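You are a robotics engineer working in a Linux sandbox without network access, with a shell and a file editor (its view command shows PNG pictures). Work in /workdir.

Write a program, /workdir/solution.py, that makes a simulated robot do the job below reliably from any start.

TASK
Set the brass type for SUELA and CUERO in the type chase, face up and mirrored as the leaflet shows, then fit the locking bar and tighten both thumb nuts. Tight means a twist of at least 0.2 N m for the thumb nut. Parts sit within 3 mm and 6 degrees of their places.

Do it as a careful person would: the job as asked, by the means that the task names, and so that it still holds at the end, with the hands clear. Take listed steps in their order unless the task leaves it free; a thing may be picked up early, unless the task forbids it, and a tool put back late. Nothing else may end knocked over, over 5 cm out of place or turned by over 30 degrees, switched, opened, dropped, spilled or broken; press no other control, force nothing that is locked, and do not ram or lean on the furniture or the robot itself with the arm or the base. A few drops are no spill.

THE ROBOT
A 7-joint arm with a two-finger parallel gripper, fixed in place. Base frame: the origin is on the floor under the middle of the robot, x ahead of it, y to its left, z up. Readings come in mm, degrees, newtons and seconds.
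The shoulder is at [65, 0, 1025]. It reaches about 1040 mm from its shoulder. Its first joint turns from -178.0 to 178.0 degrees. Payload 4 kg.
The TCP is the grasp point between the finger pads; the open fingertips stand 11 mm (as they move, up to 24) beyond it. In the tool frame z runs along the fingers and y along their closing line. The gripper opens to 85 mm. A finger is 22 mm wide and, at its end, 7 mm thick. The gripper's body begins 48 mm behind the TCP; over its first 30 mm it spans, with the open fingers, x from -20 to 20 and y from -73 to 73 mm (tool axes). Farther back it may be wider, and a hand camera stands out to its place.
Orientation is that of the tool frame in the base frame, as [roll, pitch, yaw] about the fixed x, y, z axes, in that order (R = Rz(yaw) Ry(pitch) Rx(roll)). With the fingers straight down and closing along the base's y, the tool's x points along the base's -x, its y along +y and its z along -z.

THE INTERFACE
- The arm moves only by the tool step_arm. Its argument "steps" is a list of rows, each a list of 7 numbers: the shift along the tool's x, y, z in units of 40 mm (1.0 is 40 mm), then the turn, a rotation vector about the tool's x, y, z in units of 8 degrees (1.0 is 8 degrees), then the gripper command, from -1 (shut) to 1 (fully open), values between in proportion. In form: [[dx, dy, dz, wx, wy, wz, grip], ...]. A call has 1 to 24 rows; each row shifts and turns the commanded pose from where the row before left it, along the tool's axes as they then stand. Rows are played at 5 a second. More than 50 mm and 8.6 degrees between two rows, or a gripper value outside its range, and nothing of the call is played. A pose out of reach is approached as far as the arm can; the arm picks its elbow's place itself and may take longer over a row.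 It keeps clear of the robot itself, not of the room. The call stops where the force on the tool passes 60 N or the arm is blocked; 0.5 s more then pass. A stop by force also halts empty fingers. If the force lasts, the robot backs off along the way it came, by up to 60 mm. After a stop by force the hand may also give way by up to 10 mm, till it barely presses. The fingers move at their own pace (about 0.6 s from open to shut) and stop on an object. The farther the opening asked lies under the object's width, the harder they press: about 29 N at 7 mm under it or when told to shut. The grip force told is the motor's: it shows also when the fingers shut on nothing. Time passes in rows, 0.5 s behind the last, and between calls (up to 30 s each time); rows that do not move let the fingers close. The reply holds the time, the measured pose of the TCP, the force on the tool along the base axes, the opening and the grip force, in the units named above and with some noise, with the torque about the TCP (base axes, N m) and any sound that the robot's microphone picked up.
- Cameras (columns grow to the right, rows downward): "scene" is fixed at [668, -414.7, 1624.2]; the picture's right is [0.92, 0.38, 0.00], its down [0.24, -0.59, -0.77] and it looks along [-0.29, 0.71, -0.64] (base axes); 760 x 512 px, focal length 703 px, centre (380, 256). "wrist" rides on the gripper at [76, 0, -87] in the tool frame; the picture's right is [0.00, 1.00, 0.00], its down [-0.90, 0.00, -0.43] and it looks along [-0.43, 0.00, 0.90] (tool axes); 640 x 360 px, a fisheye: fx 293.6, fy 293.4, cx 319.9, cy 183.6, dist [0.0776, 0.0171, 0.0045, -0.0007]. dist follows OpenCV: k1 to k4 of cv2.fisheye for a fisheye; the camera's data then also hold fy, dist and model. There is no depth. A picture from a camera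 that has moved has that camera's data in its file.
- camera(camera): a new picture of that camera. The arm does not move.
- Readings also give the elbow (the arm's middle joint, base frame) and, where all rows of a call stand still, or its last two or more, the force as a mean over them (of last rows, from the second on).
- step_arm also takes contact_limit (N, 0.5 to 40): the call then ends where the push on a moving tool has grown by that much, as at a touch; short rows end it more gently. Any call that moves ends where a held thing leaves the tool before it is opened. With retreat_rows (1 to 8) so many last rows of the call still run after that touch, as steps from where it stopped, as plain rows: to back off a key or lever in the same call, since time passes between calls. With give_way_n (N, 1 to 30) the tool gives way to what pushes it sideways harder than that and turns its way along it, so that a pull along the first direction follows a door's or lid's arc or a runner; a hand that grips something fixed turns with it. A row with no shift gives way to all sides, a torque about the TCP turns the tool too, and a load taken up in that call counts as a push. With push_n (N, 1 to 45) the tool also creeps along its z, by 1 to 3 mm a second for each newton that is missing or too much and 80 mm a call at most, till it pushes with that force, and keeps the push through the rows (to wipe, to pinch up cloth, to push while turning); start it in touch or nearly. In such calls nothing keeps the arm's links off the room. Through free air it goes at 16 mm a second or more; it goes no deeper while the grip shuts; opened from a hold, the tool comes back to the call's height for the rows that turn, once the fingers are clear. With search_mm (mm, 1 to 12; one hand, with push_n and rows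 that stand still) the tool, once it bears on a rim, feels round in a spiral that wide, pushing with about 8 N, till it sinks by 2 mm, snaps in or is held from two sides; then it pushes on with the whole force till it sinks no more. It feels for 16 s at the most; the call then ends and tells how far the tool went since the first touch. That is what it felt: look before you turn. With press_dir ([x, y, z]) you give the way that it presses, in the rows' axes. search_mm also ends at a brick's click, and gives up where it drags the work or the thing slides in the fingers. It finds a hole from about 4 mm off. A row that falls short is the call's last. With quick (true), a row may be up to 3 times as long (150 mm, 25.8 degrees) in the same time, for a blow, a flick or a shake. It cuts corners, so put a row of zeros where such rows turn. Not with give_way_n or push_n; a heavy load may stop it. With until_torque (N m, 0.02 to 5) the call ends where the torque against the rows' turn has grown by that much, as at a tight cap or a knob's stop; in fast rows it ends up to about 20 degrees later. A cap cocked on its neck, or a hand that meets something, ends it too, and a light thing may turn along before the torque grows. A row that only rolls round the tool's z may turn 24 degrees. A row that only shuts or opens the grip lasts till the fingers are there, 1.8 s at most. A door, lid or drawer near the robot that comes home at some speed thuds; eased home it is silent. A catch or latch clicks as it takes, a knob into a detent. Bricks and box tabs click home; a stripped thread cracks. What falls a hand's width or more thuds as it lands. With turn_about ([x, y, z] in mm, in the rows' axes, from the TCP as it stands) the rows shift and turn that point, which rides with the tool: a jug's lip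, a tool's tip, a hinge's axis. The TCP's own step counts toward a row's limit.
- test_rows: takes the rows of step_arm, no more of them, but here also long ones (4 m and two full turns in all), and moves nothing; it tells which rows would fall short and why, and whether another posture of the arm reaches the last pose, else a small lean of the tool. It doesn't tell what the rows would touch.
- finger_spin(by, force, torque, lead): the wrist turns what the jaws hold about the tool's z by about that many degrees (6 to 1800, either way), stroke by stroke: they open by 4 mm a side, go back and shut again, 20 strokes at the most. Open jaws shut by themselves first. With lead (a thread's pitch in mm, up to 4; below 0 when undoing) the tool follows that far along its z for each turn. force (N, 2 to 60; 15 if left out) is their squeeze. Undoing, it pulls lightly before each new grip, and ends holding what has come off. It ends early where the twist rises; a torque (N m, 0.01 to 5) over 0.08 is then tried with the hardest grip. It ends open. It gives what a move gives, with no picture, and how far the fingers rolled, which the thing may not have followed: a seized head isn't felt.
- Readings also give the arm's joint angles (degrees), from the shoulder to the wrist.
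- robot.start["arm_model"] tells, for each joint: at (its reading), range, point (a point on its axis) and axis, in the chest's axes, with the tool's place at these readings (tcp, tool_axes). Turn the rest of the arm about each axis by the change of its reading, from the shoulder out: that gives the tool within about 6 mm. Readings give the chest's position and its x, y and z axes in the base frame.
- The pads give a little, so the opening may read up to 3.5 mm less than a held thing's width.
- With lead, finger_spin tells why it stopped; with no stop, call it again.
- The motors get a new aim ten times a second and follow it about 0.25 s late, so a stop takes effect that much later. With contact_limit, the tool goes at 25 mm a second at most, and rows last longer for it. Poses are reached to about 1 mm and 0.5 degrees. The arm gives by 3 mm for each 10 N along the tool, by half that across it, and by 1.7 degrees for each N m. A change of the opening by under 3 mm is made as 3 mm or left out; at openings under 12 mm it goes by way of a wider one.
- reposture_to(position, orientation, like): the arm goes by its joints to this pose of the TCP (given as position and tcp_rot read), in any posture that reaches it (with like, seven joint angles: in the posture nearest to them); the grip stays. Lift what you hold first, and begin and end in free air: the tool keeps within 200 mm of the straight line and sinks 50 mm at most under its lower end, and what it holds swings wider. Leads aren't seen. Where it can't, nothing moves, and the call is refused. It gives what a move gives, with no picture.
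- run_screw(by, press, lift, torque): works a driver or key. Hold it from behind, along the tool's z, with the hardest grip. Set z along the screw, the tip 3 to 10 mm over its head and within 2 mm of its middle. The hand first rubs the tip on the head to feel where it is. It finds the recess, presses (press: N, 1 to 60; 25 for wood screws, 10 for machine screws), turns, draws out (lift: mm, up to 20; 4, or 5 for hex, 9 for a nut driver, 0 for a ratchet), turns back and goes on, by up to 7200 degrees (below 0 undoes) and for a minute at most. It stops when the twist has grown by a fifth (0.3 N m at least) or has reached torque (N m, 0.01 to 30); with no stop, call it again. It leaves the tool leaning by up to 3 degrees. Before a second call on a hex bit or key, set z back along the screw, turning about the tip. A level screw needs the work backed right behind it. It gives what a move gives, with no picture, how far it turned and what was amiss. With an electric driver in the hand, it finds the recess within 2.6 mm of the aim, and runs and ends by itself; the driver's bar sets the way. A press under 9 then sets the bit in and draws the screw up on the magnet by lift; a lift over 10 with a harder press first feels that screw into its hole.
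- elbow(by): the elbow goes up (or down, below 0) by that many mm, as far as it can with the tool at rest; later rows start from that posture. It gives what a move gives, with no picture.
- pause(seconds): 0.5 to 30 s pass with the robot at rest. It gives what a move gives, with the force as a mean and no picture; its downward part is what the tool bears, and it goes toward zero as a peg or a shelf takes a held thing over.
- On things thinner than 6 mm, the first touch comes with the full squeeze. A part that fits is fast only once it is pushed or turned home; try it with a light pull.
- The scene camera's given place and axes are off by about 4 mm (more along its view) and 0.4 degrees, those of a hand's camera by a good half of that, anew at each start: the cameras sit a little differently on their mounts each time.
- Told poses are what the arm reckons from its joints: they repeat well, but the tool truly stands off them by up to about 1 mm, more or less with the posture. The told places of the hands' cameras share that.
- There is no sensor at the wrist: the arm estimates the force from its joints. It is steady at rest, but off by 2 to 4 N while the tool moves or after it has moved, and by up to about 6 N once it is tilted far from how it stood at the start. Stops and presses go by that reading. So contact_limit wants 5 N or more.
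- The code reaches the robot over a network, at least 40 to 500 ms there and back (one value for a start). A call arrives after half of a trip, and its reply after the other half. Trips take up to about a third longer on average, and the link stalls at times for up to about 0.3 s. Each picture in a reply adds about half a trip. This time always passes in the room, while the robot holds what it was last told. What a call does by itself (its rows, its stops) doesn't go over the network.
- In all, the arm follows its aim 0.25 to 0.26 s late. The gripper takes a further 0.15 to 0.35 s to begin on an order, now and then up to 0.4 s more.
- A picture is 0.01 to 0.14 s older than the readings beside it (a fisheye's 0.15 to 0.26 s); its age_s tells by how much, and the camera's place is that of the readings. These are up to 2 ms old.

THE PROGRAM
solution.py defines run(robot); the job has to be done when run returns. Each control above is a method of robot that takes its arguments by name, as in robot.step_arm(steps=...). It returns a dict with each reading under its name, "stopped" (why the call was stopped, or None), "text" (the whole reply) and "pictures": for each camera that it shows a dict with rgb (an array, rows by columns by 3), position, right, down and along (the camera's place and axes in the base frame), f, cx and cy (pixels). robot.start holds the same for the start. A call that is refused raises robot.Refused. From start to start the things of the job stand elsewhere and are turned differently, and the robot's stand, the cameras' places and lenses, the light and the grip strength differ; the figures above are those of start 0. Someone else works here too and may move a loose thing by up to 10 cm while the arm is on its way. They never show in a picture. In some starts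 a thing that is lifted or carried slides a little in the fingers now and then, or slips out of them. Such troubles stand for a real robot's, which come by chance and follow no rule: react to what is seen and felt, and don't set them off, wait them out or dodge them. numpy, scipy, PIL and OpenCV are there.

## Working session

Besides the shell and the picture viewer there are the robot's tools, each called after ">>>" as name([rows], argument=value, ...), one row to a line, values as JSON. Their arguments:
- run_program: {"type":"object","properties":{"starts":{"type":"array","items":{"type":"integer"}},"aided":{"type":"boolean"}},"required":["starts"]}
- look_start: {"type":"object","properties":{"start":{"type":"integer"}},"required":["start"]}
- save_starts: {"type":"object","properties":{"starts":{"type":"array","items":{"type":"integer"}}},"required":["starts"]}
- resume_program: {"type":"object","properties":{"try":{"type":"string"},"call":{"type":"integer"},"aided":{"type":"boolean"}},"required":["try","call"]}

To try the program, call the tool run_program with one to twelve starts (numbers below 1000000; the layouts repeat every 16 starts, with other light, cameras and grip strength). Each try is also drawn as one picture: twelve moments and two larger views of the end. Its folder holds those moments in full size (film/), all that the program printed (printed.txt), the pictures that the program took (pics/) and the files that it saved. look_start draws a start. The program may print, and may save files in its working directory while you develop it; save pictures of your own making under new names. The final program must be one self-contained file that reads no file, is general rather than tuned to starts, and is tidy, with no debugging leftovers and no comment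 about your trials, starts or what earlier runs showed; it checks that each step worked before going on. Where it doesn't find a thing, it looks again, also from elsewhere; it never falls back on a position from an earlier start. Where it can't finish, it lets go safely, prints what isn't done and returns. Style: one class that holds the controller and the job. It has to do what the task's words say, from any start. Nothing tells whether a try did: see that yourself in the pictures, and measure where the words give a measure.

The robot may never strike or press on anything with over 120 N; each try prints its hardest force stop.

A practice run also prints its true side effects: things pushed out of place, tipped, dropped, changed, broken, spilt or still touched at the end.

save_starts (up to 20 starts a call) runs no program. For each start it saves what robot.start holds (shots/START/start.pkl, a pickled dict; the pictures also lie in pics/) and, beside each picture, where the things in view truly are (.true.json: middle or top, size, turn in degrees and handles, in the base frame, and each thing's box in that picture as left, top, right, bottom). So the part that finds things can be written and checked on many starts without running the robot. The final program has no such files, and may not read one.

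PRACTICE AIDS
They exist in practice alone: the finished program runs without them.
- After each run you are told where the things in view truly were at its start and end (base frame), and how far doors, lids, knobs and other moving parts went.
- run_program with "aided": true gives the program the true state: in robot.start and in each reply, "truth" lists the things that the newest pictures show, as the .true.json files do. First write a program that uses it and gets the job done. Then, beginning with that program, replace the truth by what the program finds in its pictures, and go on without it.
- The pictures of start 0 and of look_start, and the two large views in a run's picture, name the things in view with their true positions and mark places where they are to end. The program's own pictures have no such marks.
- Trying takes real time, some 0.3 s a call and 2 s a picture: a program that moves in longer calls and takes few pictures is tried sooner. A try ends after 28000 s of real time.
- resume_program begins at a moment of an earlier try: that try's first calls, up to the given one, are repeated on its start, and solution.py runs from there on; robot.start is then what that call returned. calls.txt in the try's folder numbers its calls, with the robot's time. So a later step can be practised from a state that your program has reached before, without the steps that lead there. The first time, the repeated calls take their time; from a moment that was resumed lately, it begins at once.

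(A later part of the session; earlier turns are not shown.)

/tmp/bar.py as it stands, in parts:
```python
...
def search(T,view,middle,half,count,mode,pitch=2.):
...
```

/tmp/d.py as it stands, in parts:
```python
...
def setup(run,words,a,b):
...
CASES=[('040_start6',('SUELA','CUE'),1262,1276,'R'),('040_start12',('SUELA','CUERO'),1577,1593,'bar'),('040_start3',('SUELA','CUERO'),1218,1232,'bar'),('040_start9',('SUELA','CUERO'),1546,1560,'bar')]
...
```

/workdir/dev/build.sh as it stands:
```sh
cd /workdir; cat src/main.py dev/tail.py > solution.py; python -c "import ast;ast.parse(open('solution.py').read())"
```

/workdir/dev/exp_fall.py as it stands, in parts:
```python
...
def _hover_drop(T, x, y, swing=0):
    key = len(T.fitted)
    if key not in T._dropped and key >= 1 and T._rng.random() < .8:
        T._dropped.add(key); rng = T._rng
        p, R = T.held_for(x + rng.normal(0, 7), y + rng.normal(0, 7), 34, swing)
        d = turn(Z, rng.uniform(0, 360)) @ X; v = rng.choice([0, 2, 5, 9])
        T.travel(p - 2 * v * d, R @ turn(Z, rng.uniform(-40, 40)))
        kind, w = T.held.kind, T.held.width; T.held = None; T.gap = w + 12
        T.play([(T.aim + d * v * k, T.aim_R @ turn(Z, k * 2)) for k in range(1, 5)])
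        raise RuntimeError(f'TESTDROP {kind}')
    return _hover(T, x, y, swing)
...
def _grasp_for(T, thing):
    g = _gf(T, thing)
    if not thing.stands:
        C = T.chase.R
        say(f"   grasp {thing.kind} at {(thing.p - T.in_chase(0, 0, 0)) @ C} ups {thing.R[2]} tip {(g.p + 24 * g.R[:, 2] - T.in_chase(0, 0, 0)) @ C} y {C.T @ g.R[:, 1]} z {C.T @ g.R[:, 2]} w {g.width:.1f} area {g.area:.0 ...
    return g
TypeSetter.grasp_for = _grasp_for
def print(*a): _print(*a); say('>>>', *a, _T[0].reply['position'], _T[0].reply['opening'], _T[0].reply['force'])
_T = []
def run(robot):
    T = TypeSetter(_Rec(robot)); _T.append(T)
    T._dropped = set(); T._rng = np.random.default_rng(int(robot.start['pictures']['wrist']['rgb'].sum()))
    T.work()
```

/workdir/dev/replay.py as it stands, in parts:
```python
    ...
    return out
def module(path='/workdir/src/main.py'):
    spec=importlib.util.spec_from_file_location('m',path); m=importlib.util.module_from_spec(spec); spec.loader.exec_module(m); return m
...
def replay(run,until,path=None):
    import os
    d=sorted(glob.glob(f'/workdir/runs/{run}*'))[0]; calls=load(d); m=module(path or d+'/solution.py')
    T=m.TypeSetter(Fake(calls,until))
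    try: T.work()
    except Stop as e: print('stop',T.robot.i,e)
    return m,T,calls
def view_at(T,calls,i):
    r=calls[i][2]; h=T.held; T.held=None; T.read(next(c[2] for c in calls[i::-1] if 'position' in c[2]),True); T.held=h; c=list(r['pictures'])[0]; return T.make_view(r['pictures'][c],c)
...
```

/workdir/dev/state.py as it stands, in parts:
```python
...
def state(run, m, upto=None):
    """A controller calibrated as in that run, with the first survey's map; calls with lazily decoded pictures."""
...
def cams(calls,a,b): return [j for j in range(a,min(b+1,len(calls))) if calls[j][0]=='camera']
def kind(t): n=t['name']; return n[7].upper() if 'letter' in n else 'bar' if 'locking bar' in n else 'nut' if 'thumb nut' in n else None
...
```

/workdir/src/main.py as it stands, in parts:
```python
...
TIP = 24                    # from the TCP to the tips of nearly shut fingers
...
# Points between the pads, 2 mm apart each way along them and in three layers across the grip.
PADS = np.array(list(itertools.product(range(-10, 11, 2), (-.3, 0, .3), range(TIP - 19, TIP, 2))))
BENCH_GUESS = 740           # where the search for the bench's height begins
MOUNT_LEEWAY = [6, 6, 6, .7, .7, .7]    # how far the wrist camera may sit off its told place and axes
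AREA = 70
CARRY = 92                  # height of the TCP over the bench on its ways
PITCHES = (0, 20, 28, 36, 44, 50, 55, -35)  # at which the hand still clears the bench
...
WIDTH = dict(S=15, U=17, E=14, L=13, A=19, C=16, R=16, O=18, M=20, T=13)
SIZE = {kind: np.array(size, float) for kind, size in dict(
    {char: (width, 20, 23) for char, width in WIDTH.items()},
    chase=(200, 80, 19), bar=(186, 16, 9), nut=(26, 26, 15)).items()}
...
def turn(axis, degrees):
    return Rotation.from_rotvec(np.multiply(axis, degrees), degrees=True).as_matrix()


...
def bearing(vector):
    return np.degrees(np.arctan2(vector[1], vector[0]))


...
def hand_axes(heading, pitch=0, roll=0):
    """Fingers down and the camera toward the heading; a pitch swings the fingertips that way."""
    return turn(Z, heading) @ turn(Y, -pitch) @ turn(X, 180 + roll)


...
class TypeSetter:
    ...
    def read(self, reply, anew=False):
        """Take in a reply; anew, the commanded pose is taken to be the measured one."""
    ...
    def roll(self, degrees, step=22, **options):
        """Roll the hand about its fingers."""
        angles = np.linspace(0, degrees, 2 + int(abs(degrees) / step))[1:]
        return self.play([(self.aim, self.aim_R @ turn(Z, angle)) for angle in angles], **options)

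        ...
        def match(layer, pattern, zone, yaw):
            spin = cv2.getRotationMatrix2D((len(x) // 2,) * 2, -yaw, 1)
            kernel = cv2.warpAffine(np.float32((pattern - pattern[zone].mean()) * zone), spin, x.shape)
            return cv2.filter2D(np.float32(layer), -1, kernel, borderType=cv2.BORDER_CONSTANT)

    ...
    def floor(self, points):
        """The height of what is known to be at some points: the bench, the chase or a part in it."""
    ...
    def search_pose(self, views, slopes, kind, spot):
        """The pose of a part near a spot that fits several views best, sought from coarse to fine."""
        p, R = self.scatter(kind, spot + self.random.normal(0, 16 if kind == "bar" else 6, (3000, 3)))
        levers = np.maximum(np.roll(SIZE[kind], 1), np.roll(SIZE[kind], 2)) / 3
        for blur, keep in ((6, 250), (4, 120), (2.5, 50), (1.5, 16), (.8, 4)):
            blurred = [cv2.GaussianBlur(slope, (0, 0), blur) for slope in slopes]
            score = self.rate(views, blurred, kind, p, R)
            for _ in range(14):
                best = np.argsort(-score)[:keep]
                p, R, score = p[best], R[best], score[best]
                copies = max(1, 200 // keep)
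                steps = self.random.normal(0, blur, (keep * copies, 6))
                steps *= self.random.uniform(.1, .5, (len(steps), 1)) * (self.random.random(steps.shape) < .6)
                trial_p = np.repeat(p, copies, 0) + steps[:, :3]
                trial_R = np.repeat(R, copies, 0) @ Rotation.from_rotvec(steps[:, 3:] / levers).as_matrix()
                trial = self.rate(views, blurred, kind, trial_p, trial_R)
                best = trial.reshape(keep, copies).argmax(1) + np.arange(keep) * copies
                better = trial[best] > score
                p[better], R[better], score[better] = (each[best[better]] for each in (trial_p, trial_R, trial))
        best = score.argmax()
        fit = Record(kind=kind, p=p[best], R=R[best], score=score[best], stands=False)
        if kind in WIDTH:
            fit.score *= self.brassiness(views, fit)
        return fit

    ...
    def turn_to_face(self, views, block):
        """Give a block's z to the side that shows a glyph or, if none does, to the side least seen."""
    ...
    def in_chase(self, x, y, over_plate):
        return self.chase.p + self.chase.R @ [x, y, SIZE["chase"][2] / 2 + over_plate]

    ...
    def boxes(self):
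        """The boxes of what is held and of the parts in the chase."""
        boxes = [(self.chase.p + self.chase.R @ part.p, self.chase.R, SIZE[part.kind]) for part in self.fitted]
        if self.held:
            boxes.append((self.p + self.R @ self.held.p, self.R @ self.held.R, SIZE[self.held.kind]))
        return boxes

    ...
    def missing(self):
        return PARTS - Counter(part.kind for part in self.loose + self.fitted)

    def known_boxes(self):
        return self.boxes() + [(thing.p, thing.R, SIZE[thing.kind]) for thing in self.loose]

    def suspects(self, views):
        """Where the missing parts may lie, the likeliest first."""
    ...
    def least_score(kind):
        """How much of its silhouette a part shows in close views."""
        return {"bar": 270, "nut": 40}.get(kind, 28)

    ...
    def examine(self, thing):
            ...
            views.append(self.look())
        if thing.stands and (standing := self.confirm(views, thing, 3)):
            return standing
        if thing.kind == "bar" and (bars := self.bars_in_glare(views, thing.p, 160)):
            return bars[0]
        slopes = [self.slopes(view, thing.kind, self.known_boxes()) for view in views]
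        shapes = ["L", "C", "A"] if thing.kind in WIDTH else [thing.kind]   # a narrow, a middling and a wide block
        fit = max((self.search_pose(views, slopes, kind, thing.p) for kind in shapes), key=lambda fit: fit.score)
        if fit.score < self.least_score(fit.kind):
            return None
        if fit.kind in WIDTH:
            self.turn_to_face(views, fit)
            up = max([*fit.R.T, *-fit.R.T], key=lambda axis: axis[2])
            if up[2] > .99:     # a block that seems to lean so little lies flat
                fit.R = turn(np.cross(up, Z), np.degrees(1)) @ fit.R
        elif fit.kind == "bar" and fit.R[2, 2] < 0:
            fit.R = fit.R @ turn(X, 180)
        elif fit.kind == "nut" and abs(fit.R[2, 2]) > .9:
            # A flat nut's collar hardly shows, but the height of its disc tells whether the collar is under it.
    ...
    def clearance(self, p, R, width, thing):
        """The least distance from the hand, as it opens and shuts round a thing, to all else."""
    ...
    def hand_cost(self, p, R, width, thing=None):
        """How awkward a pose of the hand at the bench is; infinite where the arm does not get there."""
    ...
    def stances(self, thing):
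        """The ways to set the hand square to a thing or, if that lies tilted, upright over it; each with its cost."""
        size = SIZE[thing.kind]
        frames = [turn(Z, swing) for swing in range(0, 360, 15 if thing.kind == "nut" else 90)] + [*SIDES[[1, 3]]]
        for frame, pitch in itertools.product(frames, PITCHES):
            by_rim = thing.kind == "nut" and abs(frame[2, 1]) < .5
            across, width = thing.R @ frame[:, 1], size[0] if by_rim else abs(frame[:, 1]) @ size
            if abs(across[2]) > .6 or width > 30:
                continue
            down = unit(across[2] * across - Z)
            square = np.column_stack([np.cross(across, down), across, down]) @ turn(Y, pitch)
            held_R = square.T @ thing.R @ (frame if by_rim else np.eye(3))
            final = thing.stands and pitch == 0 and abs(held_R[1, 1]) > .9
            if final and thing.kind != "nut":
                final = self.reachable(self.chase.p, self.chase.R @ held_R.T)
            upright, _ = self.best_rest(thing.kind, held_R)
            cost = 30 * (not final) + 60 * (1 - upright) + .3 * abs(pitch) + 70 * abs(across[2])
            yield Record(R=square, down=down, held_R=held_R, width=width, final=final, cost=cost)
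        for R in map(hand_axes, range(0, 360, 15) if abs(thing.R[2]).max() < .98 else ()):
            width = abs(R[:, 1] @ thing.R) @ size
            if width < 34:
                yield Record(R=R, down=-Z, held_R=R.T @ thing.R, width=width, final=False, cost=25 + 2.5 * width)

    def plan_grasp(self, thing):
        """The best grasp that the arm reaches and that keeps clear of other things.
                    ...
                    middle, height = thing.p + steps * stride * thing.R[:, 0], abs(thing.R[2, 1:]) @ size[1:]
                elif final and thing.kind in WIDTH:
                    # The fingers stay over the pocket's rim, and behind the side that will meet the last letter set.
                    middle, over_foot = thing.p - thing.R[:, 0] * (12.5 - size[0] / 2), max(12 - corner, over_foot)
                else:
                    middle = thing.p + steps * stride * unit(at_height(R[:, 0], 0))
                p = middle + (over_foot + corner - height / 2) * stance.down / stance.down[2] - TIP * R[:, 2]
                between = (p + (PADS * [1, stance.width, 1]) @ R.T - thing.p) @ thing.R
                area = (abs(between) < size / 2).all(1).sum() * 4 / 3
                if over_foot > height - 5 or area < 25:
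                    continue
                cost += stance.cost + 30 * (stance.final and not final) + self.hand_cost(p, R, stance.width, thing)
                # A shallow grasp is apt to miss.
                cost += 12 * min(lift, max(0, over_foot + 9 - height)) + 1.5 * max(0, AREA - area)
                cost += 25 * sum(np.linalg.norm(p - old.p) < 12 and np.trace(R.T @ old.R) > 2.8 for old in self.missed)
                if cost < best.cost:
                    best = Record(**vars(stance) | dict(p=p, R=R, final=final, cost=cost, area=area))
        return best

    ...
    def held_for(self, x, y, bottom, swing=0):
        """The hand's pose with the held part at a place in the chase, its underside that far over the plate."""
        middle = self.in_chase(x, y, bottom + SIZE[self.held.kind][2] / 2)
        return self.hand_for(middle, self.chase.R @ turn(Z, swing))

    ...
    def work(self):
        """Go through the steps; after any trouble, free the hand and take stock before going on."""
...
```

```bash
cd /workdir; python3 - <<'E'
s=open('src/main.py').read()
def rep(a,b):
    global s
    assert s.count(a)==1,(s.count(a),a); s=s.replace(a,b)
rep('''        return self.boxes() + [(thing.p, thing.R, SIZE[thing.kind]) for thing in self.loose]
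''','''        """The boxes that the search for a missing part leaves out; the set type stays in, as it may lie on that."""
        nuts = [box for box, part in zip(self.boxes(), self.fitted) if part.kind == "nut"]
        return nuts + [(thing.p, thing.R, SIZE[thing.kind]) for thing in self.loose]
''')
open('src/main.py','w').write(s)
E
cat > /tmp/e.py <<'E'
import sys,re; sys.path.insert(0,'/workdir/dev')
from state import *
m=module()
for run in sys.argv[1:]:
    T,calls=state(run,m); on=False; done=[]
    for line in open(f'/workdir/runs/{run}/log.txt'):
        if (g:=re.search(r'set_letter ===== (\w) \[(.*)\]',line)):
            p=np.array(g[2].split(),float); T.fitted.append(m.Record(kind=g[1],row=None,p=p))
        if (g:=re.match(r'(\d+) t\d+ examine None',line)):
            js=cams(calls,int(g[1])-30,int(g[1]))[-4:]
            mid=np.mean([list(calls[j][2]['pictures'].values())[0]['position'] for j in js],0)
            if any(np.linalg.norm(mid-d)<25 for d in done): continue
            done.append(mid)
            views=[view_at(T,calls,j) for j in js]
            tr={t['name']:t for j in js for t in calls[j][2]['truth']}
            slopes=[T.slopes(v,'bar',[]) for v in views]
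            fit=T.search_pose(views,slopes,'bar',mid); t=tr.get('locking bar')
            print(run,g[1],((fit.p-T.in_chase(0,0,0))@T.chase.R).round(),'%.0f'%fit.score,t and np.linalg.norm(fit.p-t['centre']).round(),flush=True)
E
(timeout 570 python3 /tmp/e.py 040_start12 040_start3 > /tmp/o1.txt 2>&1 &  timeout 570 python3 /tmp/e.py 040_start6 040_start9 > /tmp/o2.txt 2>&1; wait); cat /tmp/o1.txt /tmp/o2.txt | awk '{print $(NF-1), $0}' | sort -rn | head -40; cat /tmp/o1.txt /tmp/o2.txt | wc -l; grep -h "examine bar" runs/*/log.txt | cut -c1-150 | head -40
```

```text
267 040_start9 1904 [-20. -11.  25.] 267 1.0
264 040_start9 1560 [-20. -10.  24.] 264 1.0
251 040_start3 1232 [20.  1. 14.] 251 4.0
248 040_start3 2249 [20.  2. 19.] 248 1.0
238 040_start12 1593 [-31.  -8.  25.] 238 1.0
226 040_start3 1369 [ 9. -2. 11.] 226 14.0
225 040_start9 2219 [ 14. -12.  23.] 225 35.0
210 040_start9 2083 [-45.  -8.  26.] 210 25.0
210 040_start12 1799 [-40.  -5.  25.] 210 9.0
202 040_start12 1918 [-23. -10.  25.] 202 8.0
194 040_start3 1598 [69.  6. 18.] 194 49.0
189 040_start12 1576 [-68.   2.  26.] 189 38.0
176 040_start9 3434 [34. -3. 13.] 176 56.0
172 040_start9 1783 [-88.  -6.  28.] 172 68.0
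171 040_start3 1386 [12. -1. 17.] 171 9.0
165 040_start3 1247 [81.  7. 23.] 165 62.0
162 040_start12 2233 [ 16. -20.  23.] 162 48.0
158 040_start6 1276 [-25.  43.  17.] 158 49.0
126 040_start3 1475 [116.  12.  24.] 126 97.0
123 040_start12 3345 [-109.    8.   16.] 123 80.0
80 040_start12 2992 [-301. -123.    4.] 80 295.0
74 040_start12 2112 [-160.   28.   -2.] 74 136.0
73 040_start12 1814 [-294. -110.   -6.] 73 284.0
68 040_start9 1605 [-211.  175.    2.] 68 267.0
65 040_start9 1694 [-150.    1.   16.] 65 131.0
56 040_start12 1697 [-149.   11.   16.] 56 120.0
55 040_start6 608 [172. 132. -11.] 55 181.0
54 040_start9 2589 [-193.  180.   18.] 54 258.0
53 040_start12 2830 [161. 116.  -1.] 53 230.0
52 040_start6 1879 [-143.  -41.   -3.] 52 182.0
51 040_start12 2278 [115. 111. -13.] 51 192.0
48 040_start12 1608 [217. 117. -10.] 48 280.0
47 040_start12 859 [-115.  -30.  -12.] 47 262.0
44 040_start3 1798 [330.  88. -12.] 44 323.0
44 040_start3 1277 [329.  -1.  -5.] 44 310.0
42 040_start9 1590 [-211.  159.   -7.] 42 257.0
42 040_start12 2097 [-177.  -11.   -1.] 42 148.0
40 040_start3 2234 [-64.  64.   2.] 40 107.0
38 040_start9 4644 [-128.  104.   20.] 38 157.0
35 040_start3 142 [369.  27.  -8.] 35 385.0
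55
665 t1225 examine bar[695.85 581.34 743.9 ] y83.8 s409.71 (err [-0.1  0.3 -0.1] -0) stands True z [0. 0. 1.]
517 t887 examine bar[483.26 314.96 743.6 ] y164.3 s437.33 (err [-0.7 -1.  -0.4] -180) stands True z [0. 0. 1.]
397 t899 examine bar[696.04 580.93 743.7 ] y83.6 s398.64 (err [ 0.  -0.1 -0.3] -0) stands True z [0. 0. 1.]
768 t1536 examine bar[697.46 582.36 743.7 ] y83.8 s402.49 (err [ 1.5  1.4 -0.3] -0) stands True z [0. 0. 1.]
99 t231 examine bar[500.85 477.56 744.2 ] y137.7 (err [ 0.9 -0.4  0.2] -0) stands True z [0. 0. 1.]
455 t892 examine bar[501.03 477.79 744.2 ] y137.9 s400.26 (err [ 1.  -0.2  0.2] -0) stands True z [0. 0. 1.]
58 t115 examine bar[501.12 477.53 744.3 ] y-42.4 (err [ 1.1 -0.5  0.3] 180) stands True z [0. 0. 1.]
2102 t4487 examine bar[436.87 531.06 744.  ] y135.5 (err [-6.1  6.1  0. ] 179) stands True z [0. 0. 1.]
```

```bash
cd /workdir; python3 - <<'E'
s=open('src/main.py').read()
def rep(a,b):
    global s
    assert s.count(a)==1,(s.count(a),a); s=s.replace(a,b)
rep('''                trial_p = np.repeat(p, copies, 0) + steps[:, :3]
                trial_R = np.repeat(R, copies, 0) @ Rotation.from_rotvec(steps[:, 3:] / levers).as_matrix()
''','''                trial_R = np.repeat(R, copies, 0) @ Rotation.from_rotvec(steps[:, 3:] / levers).as_matrix()
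                trial_p = np.repeat(p, copies, 0) + np.einsum("nij,nj->ni", trial_R, steps[:, :3] * strides)
''')
rep('''        levers = np.maximum(np.roll(SIZE[kind], 1), np.roll(SIZE[kind], 2)) / 3
''','''        levers = np.maximum(np.roll(SIZE[kind], 1), np.roll(SIZE[kind], 2)) / 3
        strides = np.maximum(SIZE[kind] / 25, 1)
''')
rep('''{"bar": 270, "nut": 40}''','''{"bar": 190, "nut": 40}''')
rep('''        if fit.score < self.least_score(fit.kind):
            return None
''','''        if fit.score < self.least_score(fit.kind) + 12 * (self.floor(fit.p) > self.level):  # set type lends edges
            return None
''')
open('src/main.py','w').write(s)
E
grep -h "examine nut" runs/*/log.txt | cut -c1-150 | head -30
(timeout 570 python3 /tmp/e.py 040_start12 040_start3 > /tmp/o1.txt 2>&1 &  timeout 570 python3 /tmp/e.py 040_start6 040_start9 > /tmp/o2.txt 2>&1; wait); cat /tmp/o1.txt /tmp/o2.txt | awk '{print $(NF-1), $0}' | sort -rn | head -26
```

```text
500 t1121 examine nut[344.1  372.18 747.16] y-124.7 s72.32 (err [-131.9  -53.8  -27.8] -30) stands False z [ 0.83 -0.55 -0.04]
545 t1214 examine nut[343.91 372.03 747.5 ] y-124.1 s72.54 (err [-132.1  -54.   -27.5] -29) stands False z [ 0.83 -0.55 -0.02]
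590 t1307 examine nut[344.74 375.06 746.67] y-121.8 s72.50 (err [-132.3  -52.9  -28.3] -27) stands False z [ 0.85 -0.53 -0.01]
635 t1397 examine nut[345.05 375.72 747.14] y56.4 s71.48 (err [-131.9  -52.3  -27.9] 151) stands False z [ 0.83 -0.56 -0.01]
680 t1489 examine nut[345.04 375.97 747.5 ] y-123.2 s73.09 (err [-132.   -52.   -27.5] -28) stands False z [ 0.83 -0.56 -0.02]
721 t1572 examine nut[477.77 428.02 782.28] y-135.7 s42.81 (err [0.8 0.  7.3] -41) stands False z [-0.16  0.12 -0.98]
769 t1589 examine nut[326.66 292.43 747.31] y0.0 s147.75 (err [0.7 0.4 0.3] -89) stands False z [ 0. -0. -1.]
800 t1647 examine nut[474.32 332.96 751.82] y69.9 s93.84 (err [-2.7  5.  -1.2] 29) stands False z [ 0.65 -0.76  0.07]
841 t1731 examine nut[495.52 319.75 747.5 ] y1.3 (err [0.5 0.7 0.5] -48) stands True z [0. 0. 1.]
272 040_start3 1232 [19.  3. 18.] 272 2.0
263 040_start9 1560 [-20. -10.  24.] 263 0.0
248 040_start3 2249 [20.  2. 19.] 248 1.0
238 040_start12 1593 [-31.  -8.  25.] 238 1.0
235 040_start12 1799 [-31.  -8.  25.] 235 1.0
233 040_start3 1598 [19.  2. 18.] 233 2.0
230 040_start9 2083 [-18. -10.  25.] 230 2.0
227 040_start3 1369 [18. -1. 11.] 227 8.0
226 040_start12 1576 [-31.  -7.  25.] 226 1.0
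223 040_start12 1918 [-31.  -8.  25.] 223 1.0
221 040_start9 1904 [-21.  -1.  15.] 221 13.0
201 040_start9 2219 [-21.  -2.  14.] 201 13.0
198 040_start3 1247 [19.  3. 17.] 198 3.0
188 040_start3 1386 [ 6. -0. 13.] 188 15.0
182 040_start9 1783 [-56.  -8.  26.] 182 36.0
179 040_start12 2233 [-32.  -8.  25.] 179 1.0
178 040_start9 3434 [ 18. -13.  23.] 178 38.0
159 040_start6 1276 [-3. 44. 17.] 159 41.0
129 040_start12 3345 [-102.   12.   21.] 129 74.0
124 040_start3 1475 [76.  7. 23.] 124 56.0
96 040_start9 1605 [-235.  249.    5.] 96 337.0
96 040_start12 2992 [-298. -128.  -10.] 96 295.0
86 040_start12 2112 [-136.   20.   26.] 86 108.0
82 040_start9 1694 [-114.   -8.    8.] 82 95.0
81 040_start9 1590 [-236.  253.   -5.] 81 342.0
81 040_start12 1814 [-301. -115.  -12.] 81 293.0
```

```bash
cd /workdir; python3 - <<'E'
s=open('src/main.py').read()
def rep(a,b):
    global s
    assert s.count(a)==1,(s.count(a),a); s=s.replace(a,b)
rep("AREA = 70\n","")
rep('''range(TIP - 19, TIP, 2))))
''','''range(TIP - 19, TIP, 2))))
LEAST_HOLD, FIRM_HOLD = 25, 70  # square millimetres of a thing between the pads
''')
rep('''        for R in map(hand_axes, range(0, 360, 15) if abs(thing.R[2]).max() < .98 else ()):
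            width''','''        for swing in range(0, 360, 15) if abs(thing.R[2]).max() < .98 else ():
            R = hand_axes(bearing(thing.R[:, 0]) + swing)
            width''')
rep('''                area = (abs(between) < size / 2).all(1).sum() * 4 / 3
                if over_foot > height - 5 or area < 25:
                    continue
                cost += stance.cost + 30 * (stance.final and not final) + self.hand_cost(p, R, stance.width, thing)
                # A shallow grasp is apt to miss.
                cost += 12 * min(lift, max(0, over_foot + 9 - height)) + 1.5 * max(0, AREA - area)
''','''                hold = (abs(between) < size / 2).all(1).sum() * 4 / 3
                if over_foot > height - 5 or hold < LEAST_HOLD:
                    continue
                cost += stance.cost + 30 * (stance.final and not final) + self.hand_cost(p, R, stance.width, thing)
                # A shallow grasp is apt to miss, and so is one that has missed before.
                cost += 12 * min(lift, max(0, over_foot + 9 - height)) + 1.5 * max(0, FIRM_HOLD - hold)
''')
rep('''                    best = Record(**vars(stance) | dict(p=p, R=R, final=final, cost=cost, area=area))
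''','''                    best = Record(p=p, R=R, down=stance.down, held_R=stance.held_R, width=stance.width,
                                  final=final, cost=cost)
''')
open('src/main.py','w').write(s)
s=open('dev/exp_fall.py').read()
rep(" area {g.area:.0f}","")
rep("    if key not in T._dropped and key >= 1 and T._rng.random() < .8:\n","    if key not in T._dropped and key in (4, 7, 9, 10, 11, 12):\n")
rep("        p, R = T.held_for(x + rng.normal(0, 7), y + rng.normal(0, 7), 34, swing)\n","        if T.held.kind in WIDTH: x, y = x + 18, y * .7\n        p, R = T.held_for(x + rng.normal(0, 7), y + rng.normal(0, 7), 34, swing)\n")
rep("v = rng.choice([0, 2, 5, 9])","v = rng.choice([0, 0, 2, 5])")
rep("def print(*a): _print(*a); say('>>>', *a, _T[0].reply['position'], _T[0].reply['opening'], _T[0].reply['force'])\n","""class _Cap(BaseException): pass
def print(*a):
    _print(*a); say('>>>', *a, _T[0].reply['position'], _T[0].reply['opening'], _T[0].reply['force'])
    if 'not found' in str(a[0]) or _T[0].robot.n > 2200: raise _Cap()
""")
rep("    T.work()\n","    try: T.work()\n    except _Cap: say('CAPPED')\n")
open('dev/exp_fall.py','w').write(s)
E
cat > /tmp/f.py <<'E'
import sys; sys.path.insert(0,'/tmp')
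from d import *
for run,words,a,b,k in CASES:
    T,calls,views,tr=setup(run,words,a,b)
    t=[t for t in tr if kind(t)==k][0]
    slopes=[T.slopes(v,k,T.known_boxes()) for v in views]
    fit=max((T.search_pose(views,slopes,kk,np.array(t['centre'])+[3,-3,0]) for kk in ('LCA' if k=='R' else [k])),key=lambda f:f.score)
    if k=='bar' and fit.R[2,2]<0: fit.R=fit.R@m.turn(m.X,180)
    if k=='R': T.turn_to_face(views,fit)
    C=T.chase.R
    print(run,fit.kind,'%.0f'%fit.score,(fit.p-T.in_chase(0,0,0))@C,fit.R[2])
    for i in range(3):
        g=T.plan_grasp(fit)
        if g.cost<np.inf:
            print('    grasp tip',(g.p+24*g.R[:,2]-T.in_chase(0,0,0))@C,'y',C.T@g.R[:,1],'z',C.T@g.R[:,2],'w %.1f'%g.width,'cost %.0f clear %.1f'%(g.cost,T.clearance(g.p,g.R,g.width,fit)))
            T.missed.append(g)
    # survey views before
    js=cams(calls,a-60 if run=='040_start3' else a-(32 if run=='040_start12' else 17),a-(33 if run=='040_start3' else 16 if run=='040_start12' else 0))[-4:]
    sv=[view_at(T,calls,j) for j in js]
    T.loose=[m.Record(kind=kind(o),p=np.array(o['centre']),R=m.turn(m.Z,o['yaw'])) for o in {o['name']:o for j in js for o in calls[j][2]['truth']}.values() if kind(o) and o['centre'][2]<757]
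    import time; t0=time.time()
    print('   ',js,T.missing(),[(f.kind,round(f.score),np.linalg.norm(f.p-t['centre']).round()) for f in T.suspects(sv)],time.time()-t0)
E
python3 /tmp/f.py
```

```text
040_start6 C 74 [-6.59  6.27 19.57] [-0.06  0.68  0.73]
    grasp tip [-6.69  6.26 21.17] y [1.   0.05 0.06] z [ 0.06  0.   -1.  ] w 16.0 cost 65 clear 4.0
    grasp tip [-6.69  6.26 21.17] y [1.   0.05 0.06] z [ 0.06  0.   -1.  ] w 16.0 cost 90 clear 4.0
    grasp tip [-6.54  6.27 18.62] y [1.   0.05 0.06] z [ 0.02  0.59 -0.81] w 16.0 cost 114 clear 3.8
    [1252, 1255, 1258, 1261] Counter({'R': 1, 'nut': 1}) [('C', 65, np.float64(1.0)), ('C', 28, np.float64(46.0)), ('nut', 35, np.float64(8.0)), ('C', 23, np.float64(49.0))] 8.383167266845703
040_start12 bar 237 [-30.75  -8.37  24.82] [-0.05 -0.06  1.  ]
    grasp tip [-30.77  -8.47  23.17] y [-0.26 -0.96  0.06] z [-0.02 -0.06 -1.  ] w 16.0 cost 35 clear 5.9
    grasp tip [-30.77  -8.47  23.17] y [ 0.26  0.96 -0.06] z [-0.02 -0.06 -1.  ] w 16.0 cost 36 clear 5.9
    grasp tip [ -9.55 -14.17  22.16] y [-0.26 -0.96  0.06] z [-0.02 -0.06 -1.  ] w 16.0 cost 38 clear 4.9
    [1552, 1555, 1558, 1561] Counter({'bar': 1, 'nut': 1}) [('bar', 176, np.float64(4.0)), ('nut', 28, np.float64(416.0)), ('nut', 27, np.float64(22.0)), ('nut', 25, np.float64(20.0))] 11.665294170379639
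040_start3 bar 271 [19.73  2.34 18.26] [-0.09  0.79  0.6 ]
    grasp tip [41.58  3.89 19.22] y [-0.07  1.    0.  ] z [-0.  0. -1.] w 16.8 cost 85 clear 3.2
    grasp tip [41.58  3.89 19.22] y [ 0.07 -1.    0.  ] z [ 0. -0. -1.] w 16.8 cost 87 clear 3.2
    grasp tip [63.44  5.45 24.22] y [-0.07  0.99 -0.14] z [ 0.01 -0.14 -0.99] w 16.8 cost 108 clear 3.4
    [1158, 1165, 1171, 1185] Counter({'bar': 1, 'nut': 1}) [('nut', 46, np.float64(22.0)), ('nut', 39, np.float64(42.0)), ('bar', 132, np.float64(9.0)), ('bar', 131, np.float64(10.0))] 11.989335060119629
040_start9 bar 263 [-19.79 -10.26  24.27] [-0.05 -0.03  1.  ]
    grasp tip [-19.79 -10.33  22.22] y [ 0.06  1.   -0.03] z [-0.   -0.03 -1.  ] w 16.0 cost 33 clear 5.6
    grasp tip [-19.79 -10.33  22.22] y [-0.06 -1.    0.03] z [-0.   -0.03 -1.  ] w 16.0 cost 34 clear 5.6
    grasp tip [  2.14 -11.67  21.18] y [ 0.06  1.   -0.03] z [-0.   -0.03 -1.  ] w 16.0 cost 35 clear 4.5
    [1536, 1539, 1542, 1545] Counter({'bar': 1, 'nut': 1}) [('bar', 221, np.float64(1.0)), ('nut', 32, np.float64(19.0)), ('nut', 32, np.float64(27.0)), ('nut', 29, np.float64(329.0))] 12.154115200042725
```

```bash
cd /workdir; sh dev/build.sh; cat dev/exp_fall.py >> solution.py; python3 -c "import ast;ast.parse(open('solution.py').read())"
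```

```text
(no output)
```

>>> run_program(starts=[2,7,10,13], aided=true)

```text
start 2: the program ran to its end; ended at 3309 s after 1609 calls; force stops 0; side effects: none; picture: runs/041_start2/film.png
truly, at the start (base frame, mm): letter s type middle [333.0, 260.0, 752.0], turned 39.0 degrees; letter u type middle [195.0, 473.0, 752.0], turned 108.0 degrees; letter e type middle [723.0, 341.0, 752.0], turned 148.0 degrees; letter l type middle [457.0, 526.0, 752.0], turned -129.0 degrees; letter a type middle [303.0, 293.0, 752.0], turned 60.0 degrees; letter c type middle [511.0, 512.0, 752.0], turned -77.0 degrees; letter u type middle [451.0, 236.0, 752.0], turned 122.0 degrees; letter e type middle [230.0, 439.0, 752.0], turned -37.0 degrees; letter r type middle [579.0, 312.0, 752.0], turned 86.0 degrees; letter o type middle [273.0, 480.0, 752.0], turned -54.0 degrees; locking bar middle [610.0, 415.0, 744.0], turned 131.0 degrees; thumb nut middle [144.0, 490.0, 747.0], turned -127.0 degrees; thumb nut middle [478.0, 299.0, 747.0], turned 1.0 degrees; letter m type middle [311.0, 580.0, 752.0], turned -51.0 degrees; type chase middle [398.0, 412.0, 760.0], turned -45.0 degrees
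truly, at the end (base frame, mm): letter s type middle [465.0, 433.0, 764.0], turned -45.0 degrees; letter u type middle [426.0, 417.0, 764.0], turned -45.0 degrees; letter e type middle [415.0, 428.0, 764.0], turned -45.0 degrees; letter l type middle [432.0, 464.0, 764.0], turned -45.0 degrees; letter a type middle [421.0, 476.0, 764.0], turned -43.0 degrees; letter c type middle [438.0, 405.0, 764.0], turned -45.0 degrees; letter u type middle [453.0, 444.0, 764.0], turned -45.0 degrees; letter e type middle [442.0, 455.0, 764.0], turned -45.0 degrees; letter r type middle [405.0, 439.0, 764.0], turned -45.0 degrees; letter o type middle [392.0, 451.0, 764.0], turned 133.0 degrees; locking bar middle [429.0, 442.0, 763.0], turned 135.0 degrees; thumb nut middle [371.0, 499.0, 781.0], turned 153.0 degrees; thumb nut middle [485.0, 386.0, 781.0], turned -31.0 degrees; type chase middle [398.0, 412.0, 760.0], turned -45.0 degrees; letter m type middle [311.0, 580.0, 752.0], turned -51.0 degrees; leaflet middle [565.0, 667.0, 873.0], turned -45.0 degrees
Trouble: S slipped out of the fingers
Trouble: S slipped out of the fingers
Trouble: TESTDROP A
Trouble: E slipped out of the fingers
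Trouble: TESTDROP E
Trouble: TESTDROP O
Trouble: TESTDROP bar
Trouble: TESTDROP nut
Trouble: the fingers missed nut
Trouble: nut slipped out of the fingers
Trouble: TESTDROP nut
The job is done.

start 7: the program ran to its end; ended at 3300 s after 1689 calls; force stops 0; side effects: none; picture: runs/041_start7/film.png
truly, at the start (base frame, mm): letter s type middle [367.0, 286.0, 752.0], turned -86.0 degrees; letter u type middle [309.0, 280.0, 752.0], turned -46.0 degrees; letter e type middle [537.0, 264.0, 752.0], turned 121.0 degrees; letter l type middle [253.0, 364.0, 752.0], turned -138.0 degrees; letter a type middle [477.0, 320.0, 752.0], turned -59.0 degrees; letter c type middle [246.0, 588.0, 752.0], turned -151.0 degrees; letter u type middle [653.0, 377.0, 752.0], turned -145.0 degrees; letter e type middle [198.0, 495.0, 752.0], turned -143.0 degrees; letter r type middle [644.0, 310.0, 752.0], turned 39.0 degrees; letter o type middle [181.0, 405.0, 752.0], turned -82.0 degrees; locking bar middle [500.0, 478.0, 744.0], turned 138.0 degrees; thumb nut middle [422.0, 573.0, 747.0], turned 138.0 degrees; thumb nut middle [427.0, 278.0, 747.0], turned -83.0 degrees; type chase middle [362.0, 447.0, 760.0], turned -45.0 degrees; letter m type middle [276.0, 615.0, 752.0], turned -51.0 degrees; letter t type middle [488.0, 233.0, 752.0], turned -35.0 degrees
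truly, at the end (base frame, mm): letter s type middle [429.0, 467.0, 764.0], turned 135.0 degrees; letter u type middle [418.0, 479.0, 764.0], turned -45.0 degrees; letter e type middle [407.0, 490.0, 764.0], turned -45.0 degrees; letter l type middle [397.0, 500.0, 764.0], turned -45.0 degrees; letter a type middle [385.0, 512.0, 764.0], turned -45.0 degrees; letter c type middle [402.0, 440.0, 764.0], turned -45.0 degrees; letter u type middle [391.0, 452.0, 764.0], turned -45.0 degrees; letter e type middle [379.0, 463.0, 764.0], turned -45.0 degrees; letter r type middle [369.0, 474.0, 764.0], turned -45.0 degrees; letter o type middle [357.0, 486.0, 764.0], turned 134.0 degrees; locking bar middle [392.0, 477.0, 763.0], turned 135.0 degrees; thumb nut middle [336.0, 534.0, 781.0], turned 48.0 degrees; thumb nut middle [449.0, 421.0, 781.0], turned 14.0 degrees; type chase middle [362.0, 447.0, 760.0], turned -45.0 degrees; letter m type middle [276.0, 615.0, 752.0], turned -51.0 degrees; leaflet middle [552.0, 653.0, 873.0], turned -45.0 degrees
Trouble: TESTDROP A
Trouble: TESTDROP E
Trouble: the fingers missed L
Trouble: the fingers missed L
Trouble: the fingers missed L
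Trouble: the fingers missed L
Trouble: the fingers missed R
Trouble: TESTDROP O
Trouble: TESTDROP bar
Trouble: TESTDROP nut
Trouble: TESTDROP nut
The job is done.

start 10: the program ran to its end; ended at 2032 s after 1045 calls; force stops 0; side effects: none; picture: runs/041_start10/film.png
truly, at the start (base frame, mm): letter s type middle [453.0, 339.0, 752.0], turned -141.0 degrees; letter u type middle [191.0, 502.0, 752.0], turned -129.0 degrees; letter e type middle [506.0, 142.0, 752.0], turned 149.0 degrees; letter l type middle [168.0, 673.0, 752.0], turned -137.0 degrees; letter a type middle [482.0, 242.0, 752.0], turned -34.0 degrees; letter c type middle [368.0, 549.0, 752.0], turned -138.0 degrees; letter u type middle [313.0, 232.0, 752.0], turned 70.0 degrees; letter e type middle [149.0, 444.0, 752.0], turned 148.0 degrees; letter r type middle [352.0, 174.0, 752.0], turned 83.0 degrees; letter o type middle [144.0, 546.0, 752.0], turned -28.0 degrees; locking bar middle [445.0, 520.0, 744.0], turned -44.0 degrees; thumb nut middle [281.0, 628.0, 747.0], turned 163.0 degrees; thumb nut middle [250.0, 267.0, 747.0], turned 120.0 degrees; letter m type middle [240.0, 580.0, 752.0], turned -51.0 degrees
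truly, at the end (base frame, mm): letter s type middle [394.0, 432.0, 764.0], turned -45.0 degrees; letter u type middle [355.0, 416.0, 764.0], turned -45.0 degrees; letter e type middle [344.0, 427.0, 764.0], turned -45.0 degrees; letter l type middle [361.0, 465.0, 764.0], turned -46.0 degrees; letter a type middle [349.0, 477.0, 764.0], turned -45.0 degrees; letter c type middle [367.0, 405.0, 764.0], turned -45.0 degrees; letter u type middle [383.0, 444.0, 764.0], turned -45.0 degrees; letter e type middle [371.0, 455.0, 764.0], turned -46.0 degrees; letter r type middle [334.0, 438.0, 764.0], turned -45.0 degrees; letter o type middle [321.0, 451.0, 764.0], turned 135.0 degrees; locking bar middle [346.0, 451.0, 780.0], turned -11.0 degrees; thumb nut middle [281.0, 628.0, 747.0], turned 163.0 degrees; thumb nut middle [250.0, 267.0, 747.0], turned 120.0 degrees; letter m type middle [240.0, 580.0, 752.0], turned -51.0 degrees; right footbed middle [32.0, 845.0, 745.0], turned -44.0 degrees; type chase middle [327.0, 412.0, 760.0], turned -45.0 degrees
Trouble: TESTDROP A
Trouble: TESTDROP E
Trouble: TESTDROP O
Trouble: TESTDROP bar
Trouble: the fingers missed bar
Trouble: the fingers missed bar
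Trouble: the fingers missed bar
Trouble: the fingers missed bar
Trouble: the fingers missed bar
Trouble: the fingers missed bar
Trouble: the fingers missed bar
Trouble: the fingers missed bar
Not done: the locking bar, a thumb nut, a thumb nut

start 13: the program ran to its end; ended at 2243 s after 1204 calls; force stops 0; side effects: none; picture: runs/041_start13/film.png
truly, at the start (base frame, mm): letter s type middle [594.0, 80.0, 752.0], turned 156.0 degrees; letter u type middle [523.0, 368.0, 752.0], turned 39.0 degrees; letter e type middle [481.0, 141.0, 752.0], turned -156.0 degrees; letter l type middle [309.0, 376.0, 752.0], turned 157.0 degrees; letter a type middle [368.0, 105.0, 752.0], turned -103.0 degrees; letter c type middle [201.0, 266.0, 752.0], turned 64.0 degrees; letter u type middle [552.0, 136.0, 752.0], turned -6.0 degrees; letter e type middle [394.0, 489.0, 752.0], turned -128.0 degrees; letter r type middle [637.0, 193.0, 752.0], turned -106.0 degrees; letter o type middle [307.0, 170.0, 752.0], turned 7.0 degrees; locking bar middle [435.0, 399.0, 744.0], turned -46.0 degrees; thumb nut middle [287.0, 484.0, 747.0], turned -122.0 degrees; thumb nut middle [593.0, 284.0, 747.0], turned -156.0 degrees; type chase middle [398.0, 270.0, 760.0], turned -45.0 degrees; letter m type middle [311.0, 438.0, 752.0], turned -51.0 degrees; leaflet middle [590.0, 544.0, 873.0], turned -45.0 degrees
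truly, at the end (base frame, mm): letter s type middle [477.0, 304.0, 764.0], turned 143.0 degrees; letter u type middle [440.0, 285.0, 764.0], turned -37.0 degrees; letter e type middle [452.0, 323.0, 764.0], turned -37.0 degrees; letter l type middle [441.0, 332.0, 764.0], turned -38.0 degrees; letter a type middle [428.0, 342.0, 764.0], turned -39.0 degrees; letter c type middle [453.0, 274.0, 764.0], turned -37.0 degrees; letter u type middle [465.0, 313.0, 764.0], turned -37.0 degrees; letter e type middle [427.0, 294.0, 764.0], turned -37.0 degrees; letter r type middle [416.0, 303.0, 764.0], turned -37.0 degrees; letter o type middle [402.0, 313.0, 764.0], turned -37.0 degrees; locking bar middle [441.0, 309.0, 763.0], turned -37.0 degrees; thumb nut middle [472.0, 257.0, 766.0], turned -138.0 degrees; thumb nut middle [593.0, 284.0, 747.0], turned -156.0 degrees; type chase middle [414.0, 275.0, 760.0], turned -37.0 degrees; letter t type middle [523.0, 57.0, 752.0], turned -35.0 degrees; letter m type middle [311.0, 438.0, 752.0], turned -51.0 degrees
Trouble: TESTDROP A
Trouble: TESTDROP E
Trouble: O slipped out of the fingers
Trouble: TESTDROP O
Trouble: TESTDROP bar
Trouble: nut slipped out of the fingers
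Trouble: TESTDROP nut
Trouble: the fingers missed nut
Trouble: the fingers missed nut
Trouble: the fingers missed nut
Trouble: the fingers missed nut
Trouble: nut slipped out of the fingers
Trouble: the fingers missed nut
Trouble: the fingers missed nut
Not done: a thumb nut, a thumb nut
```

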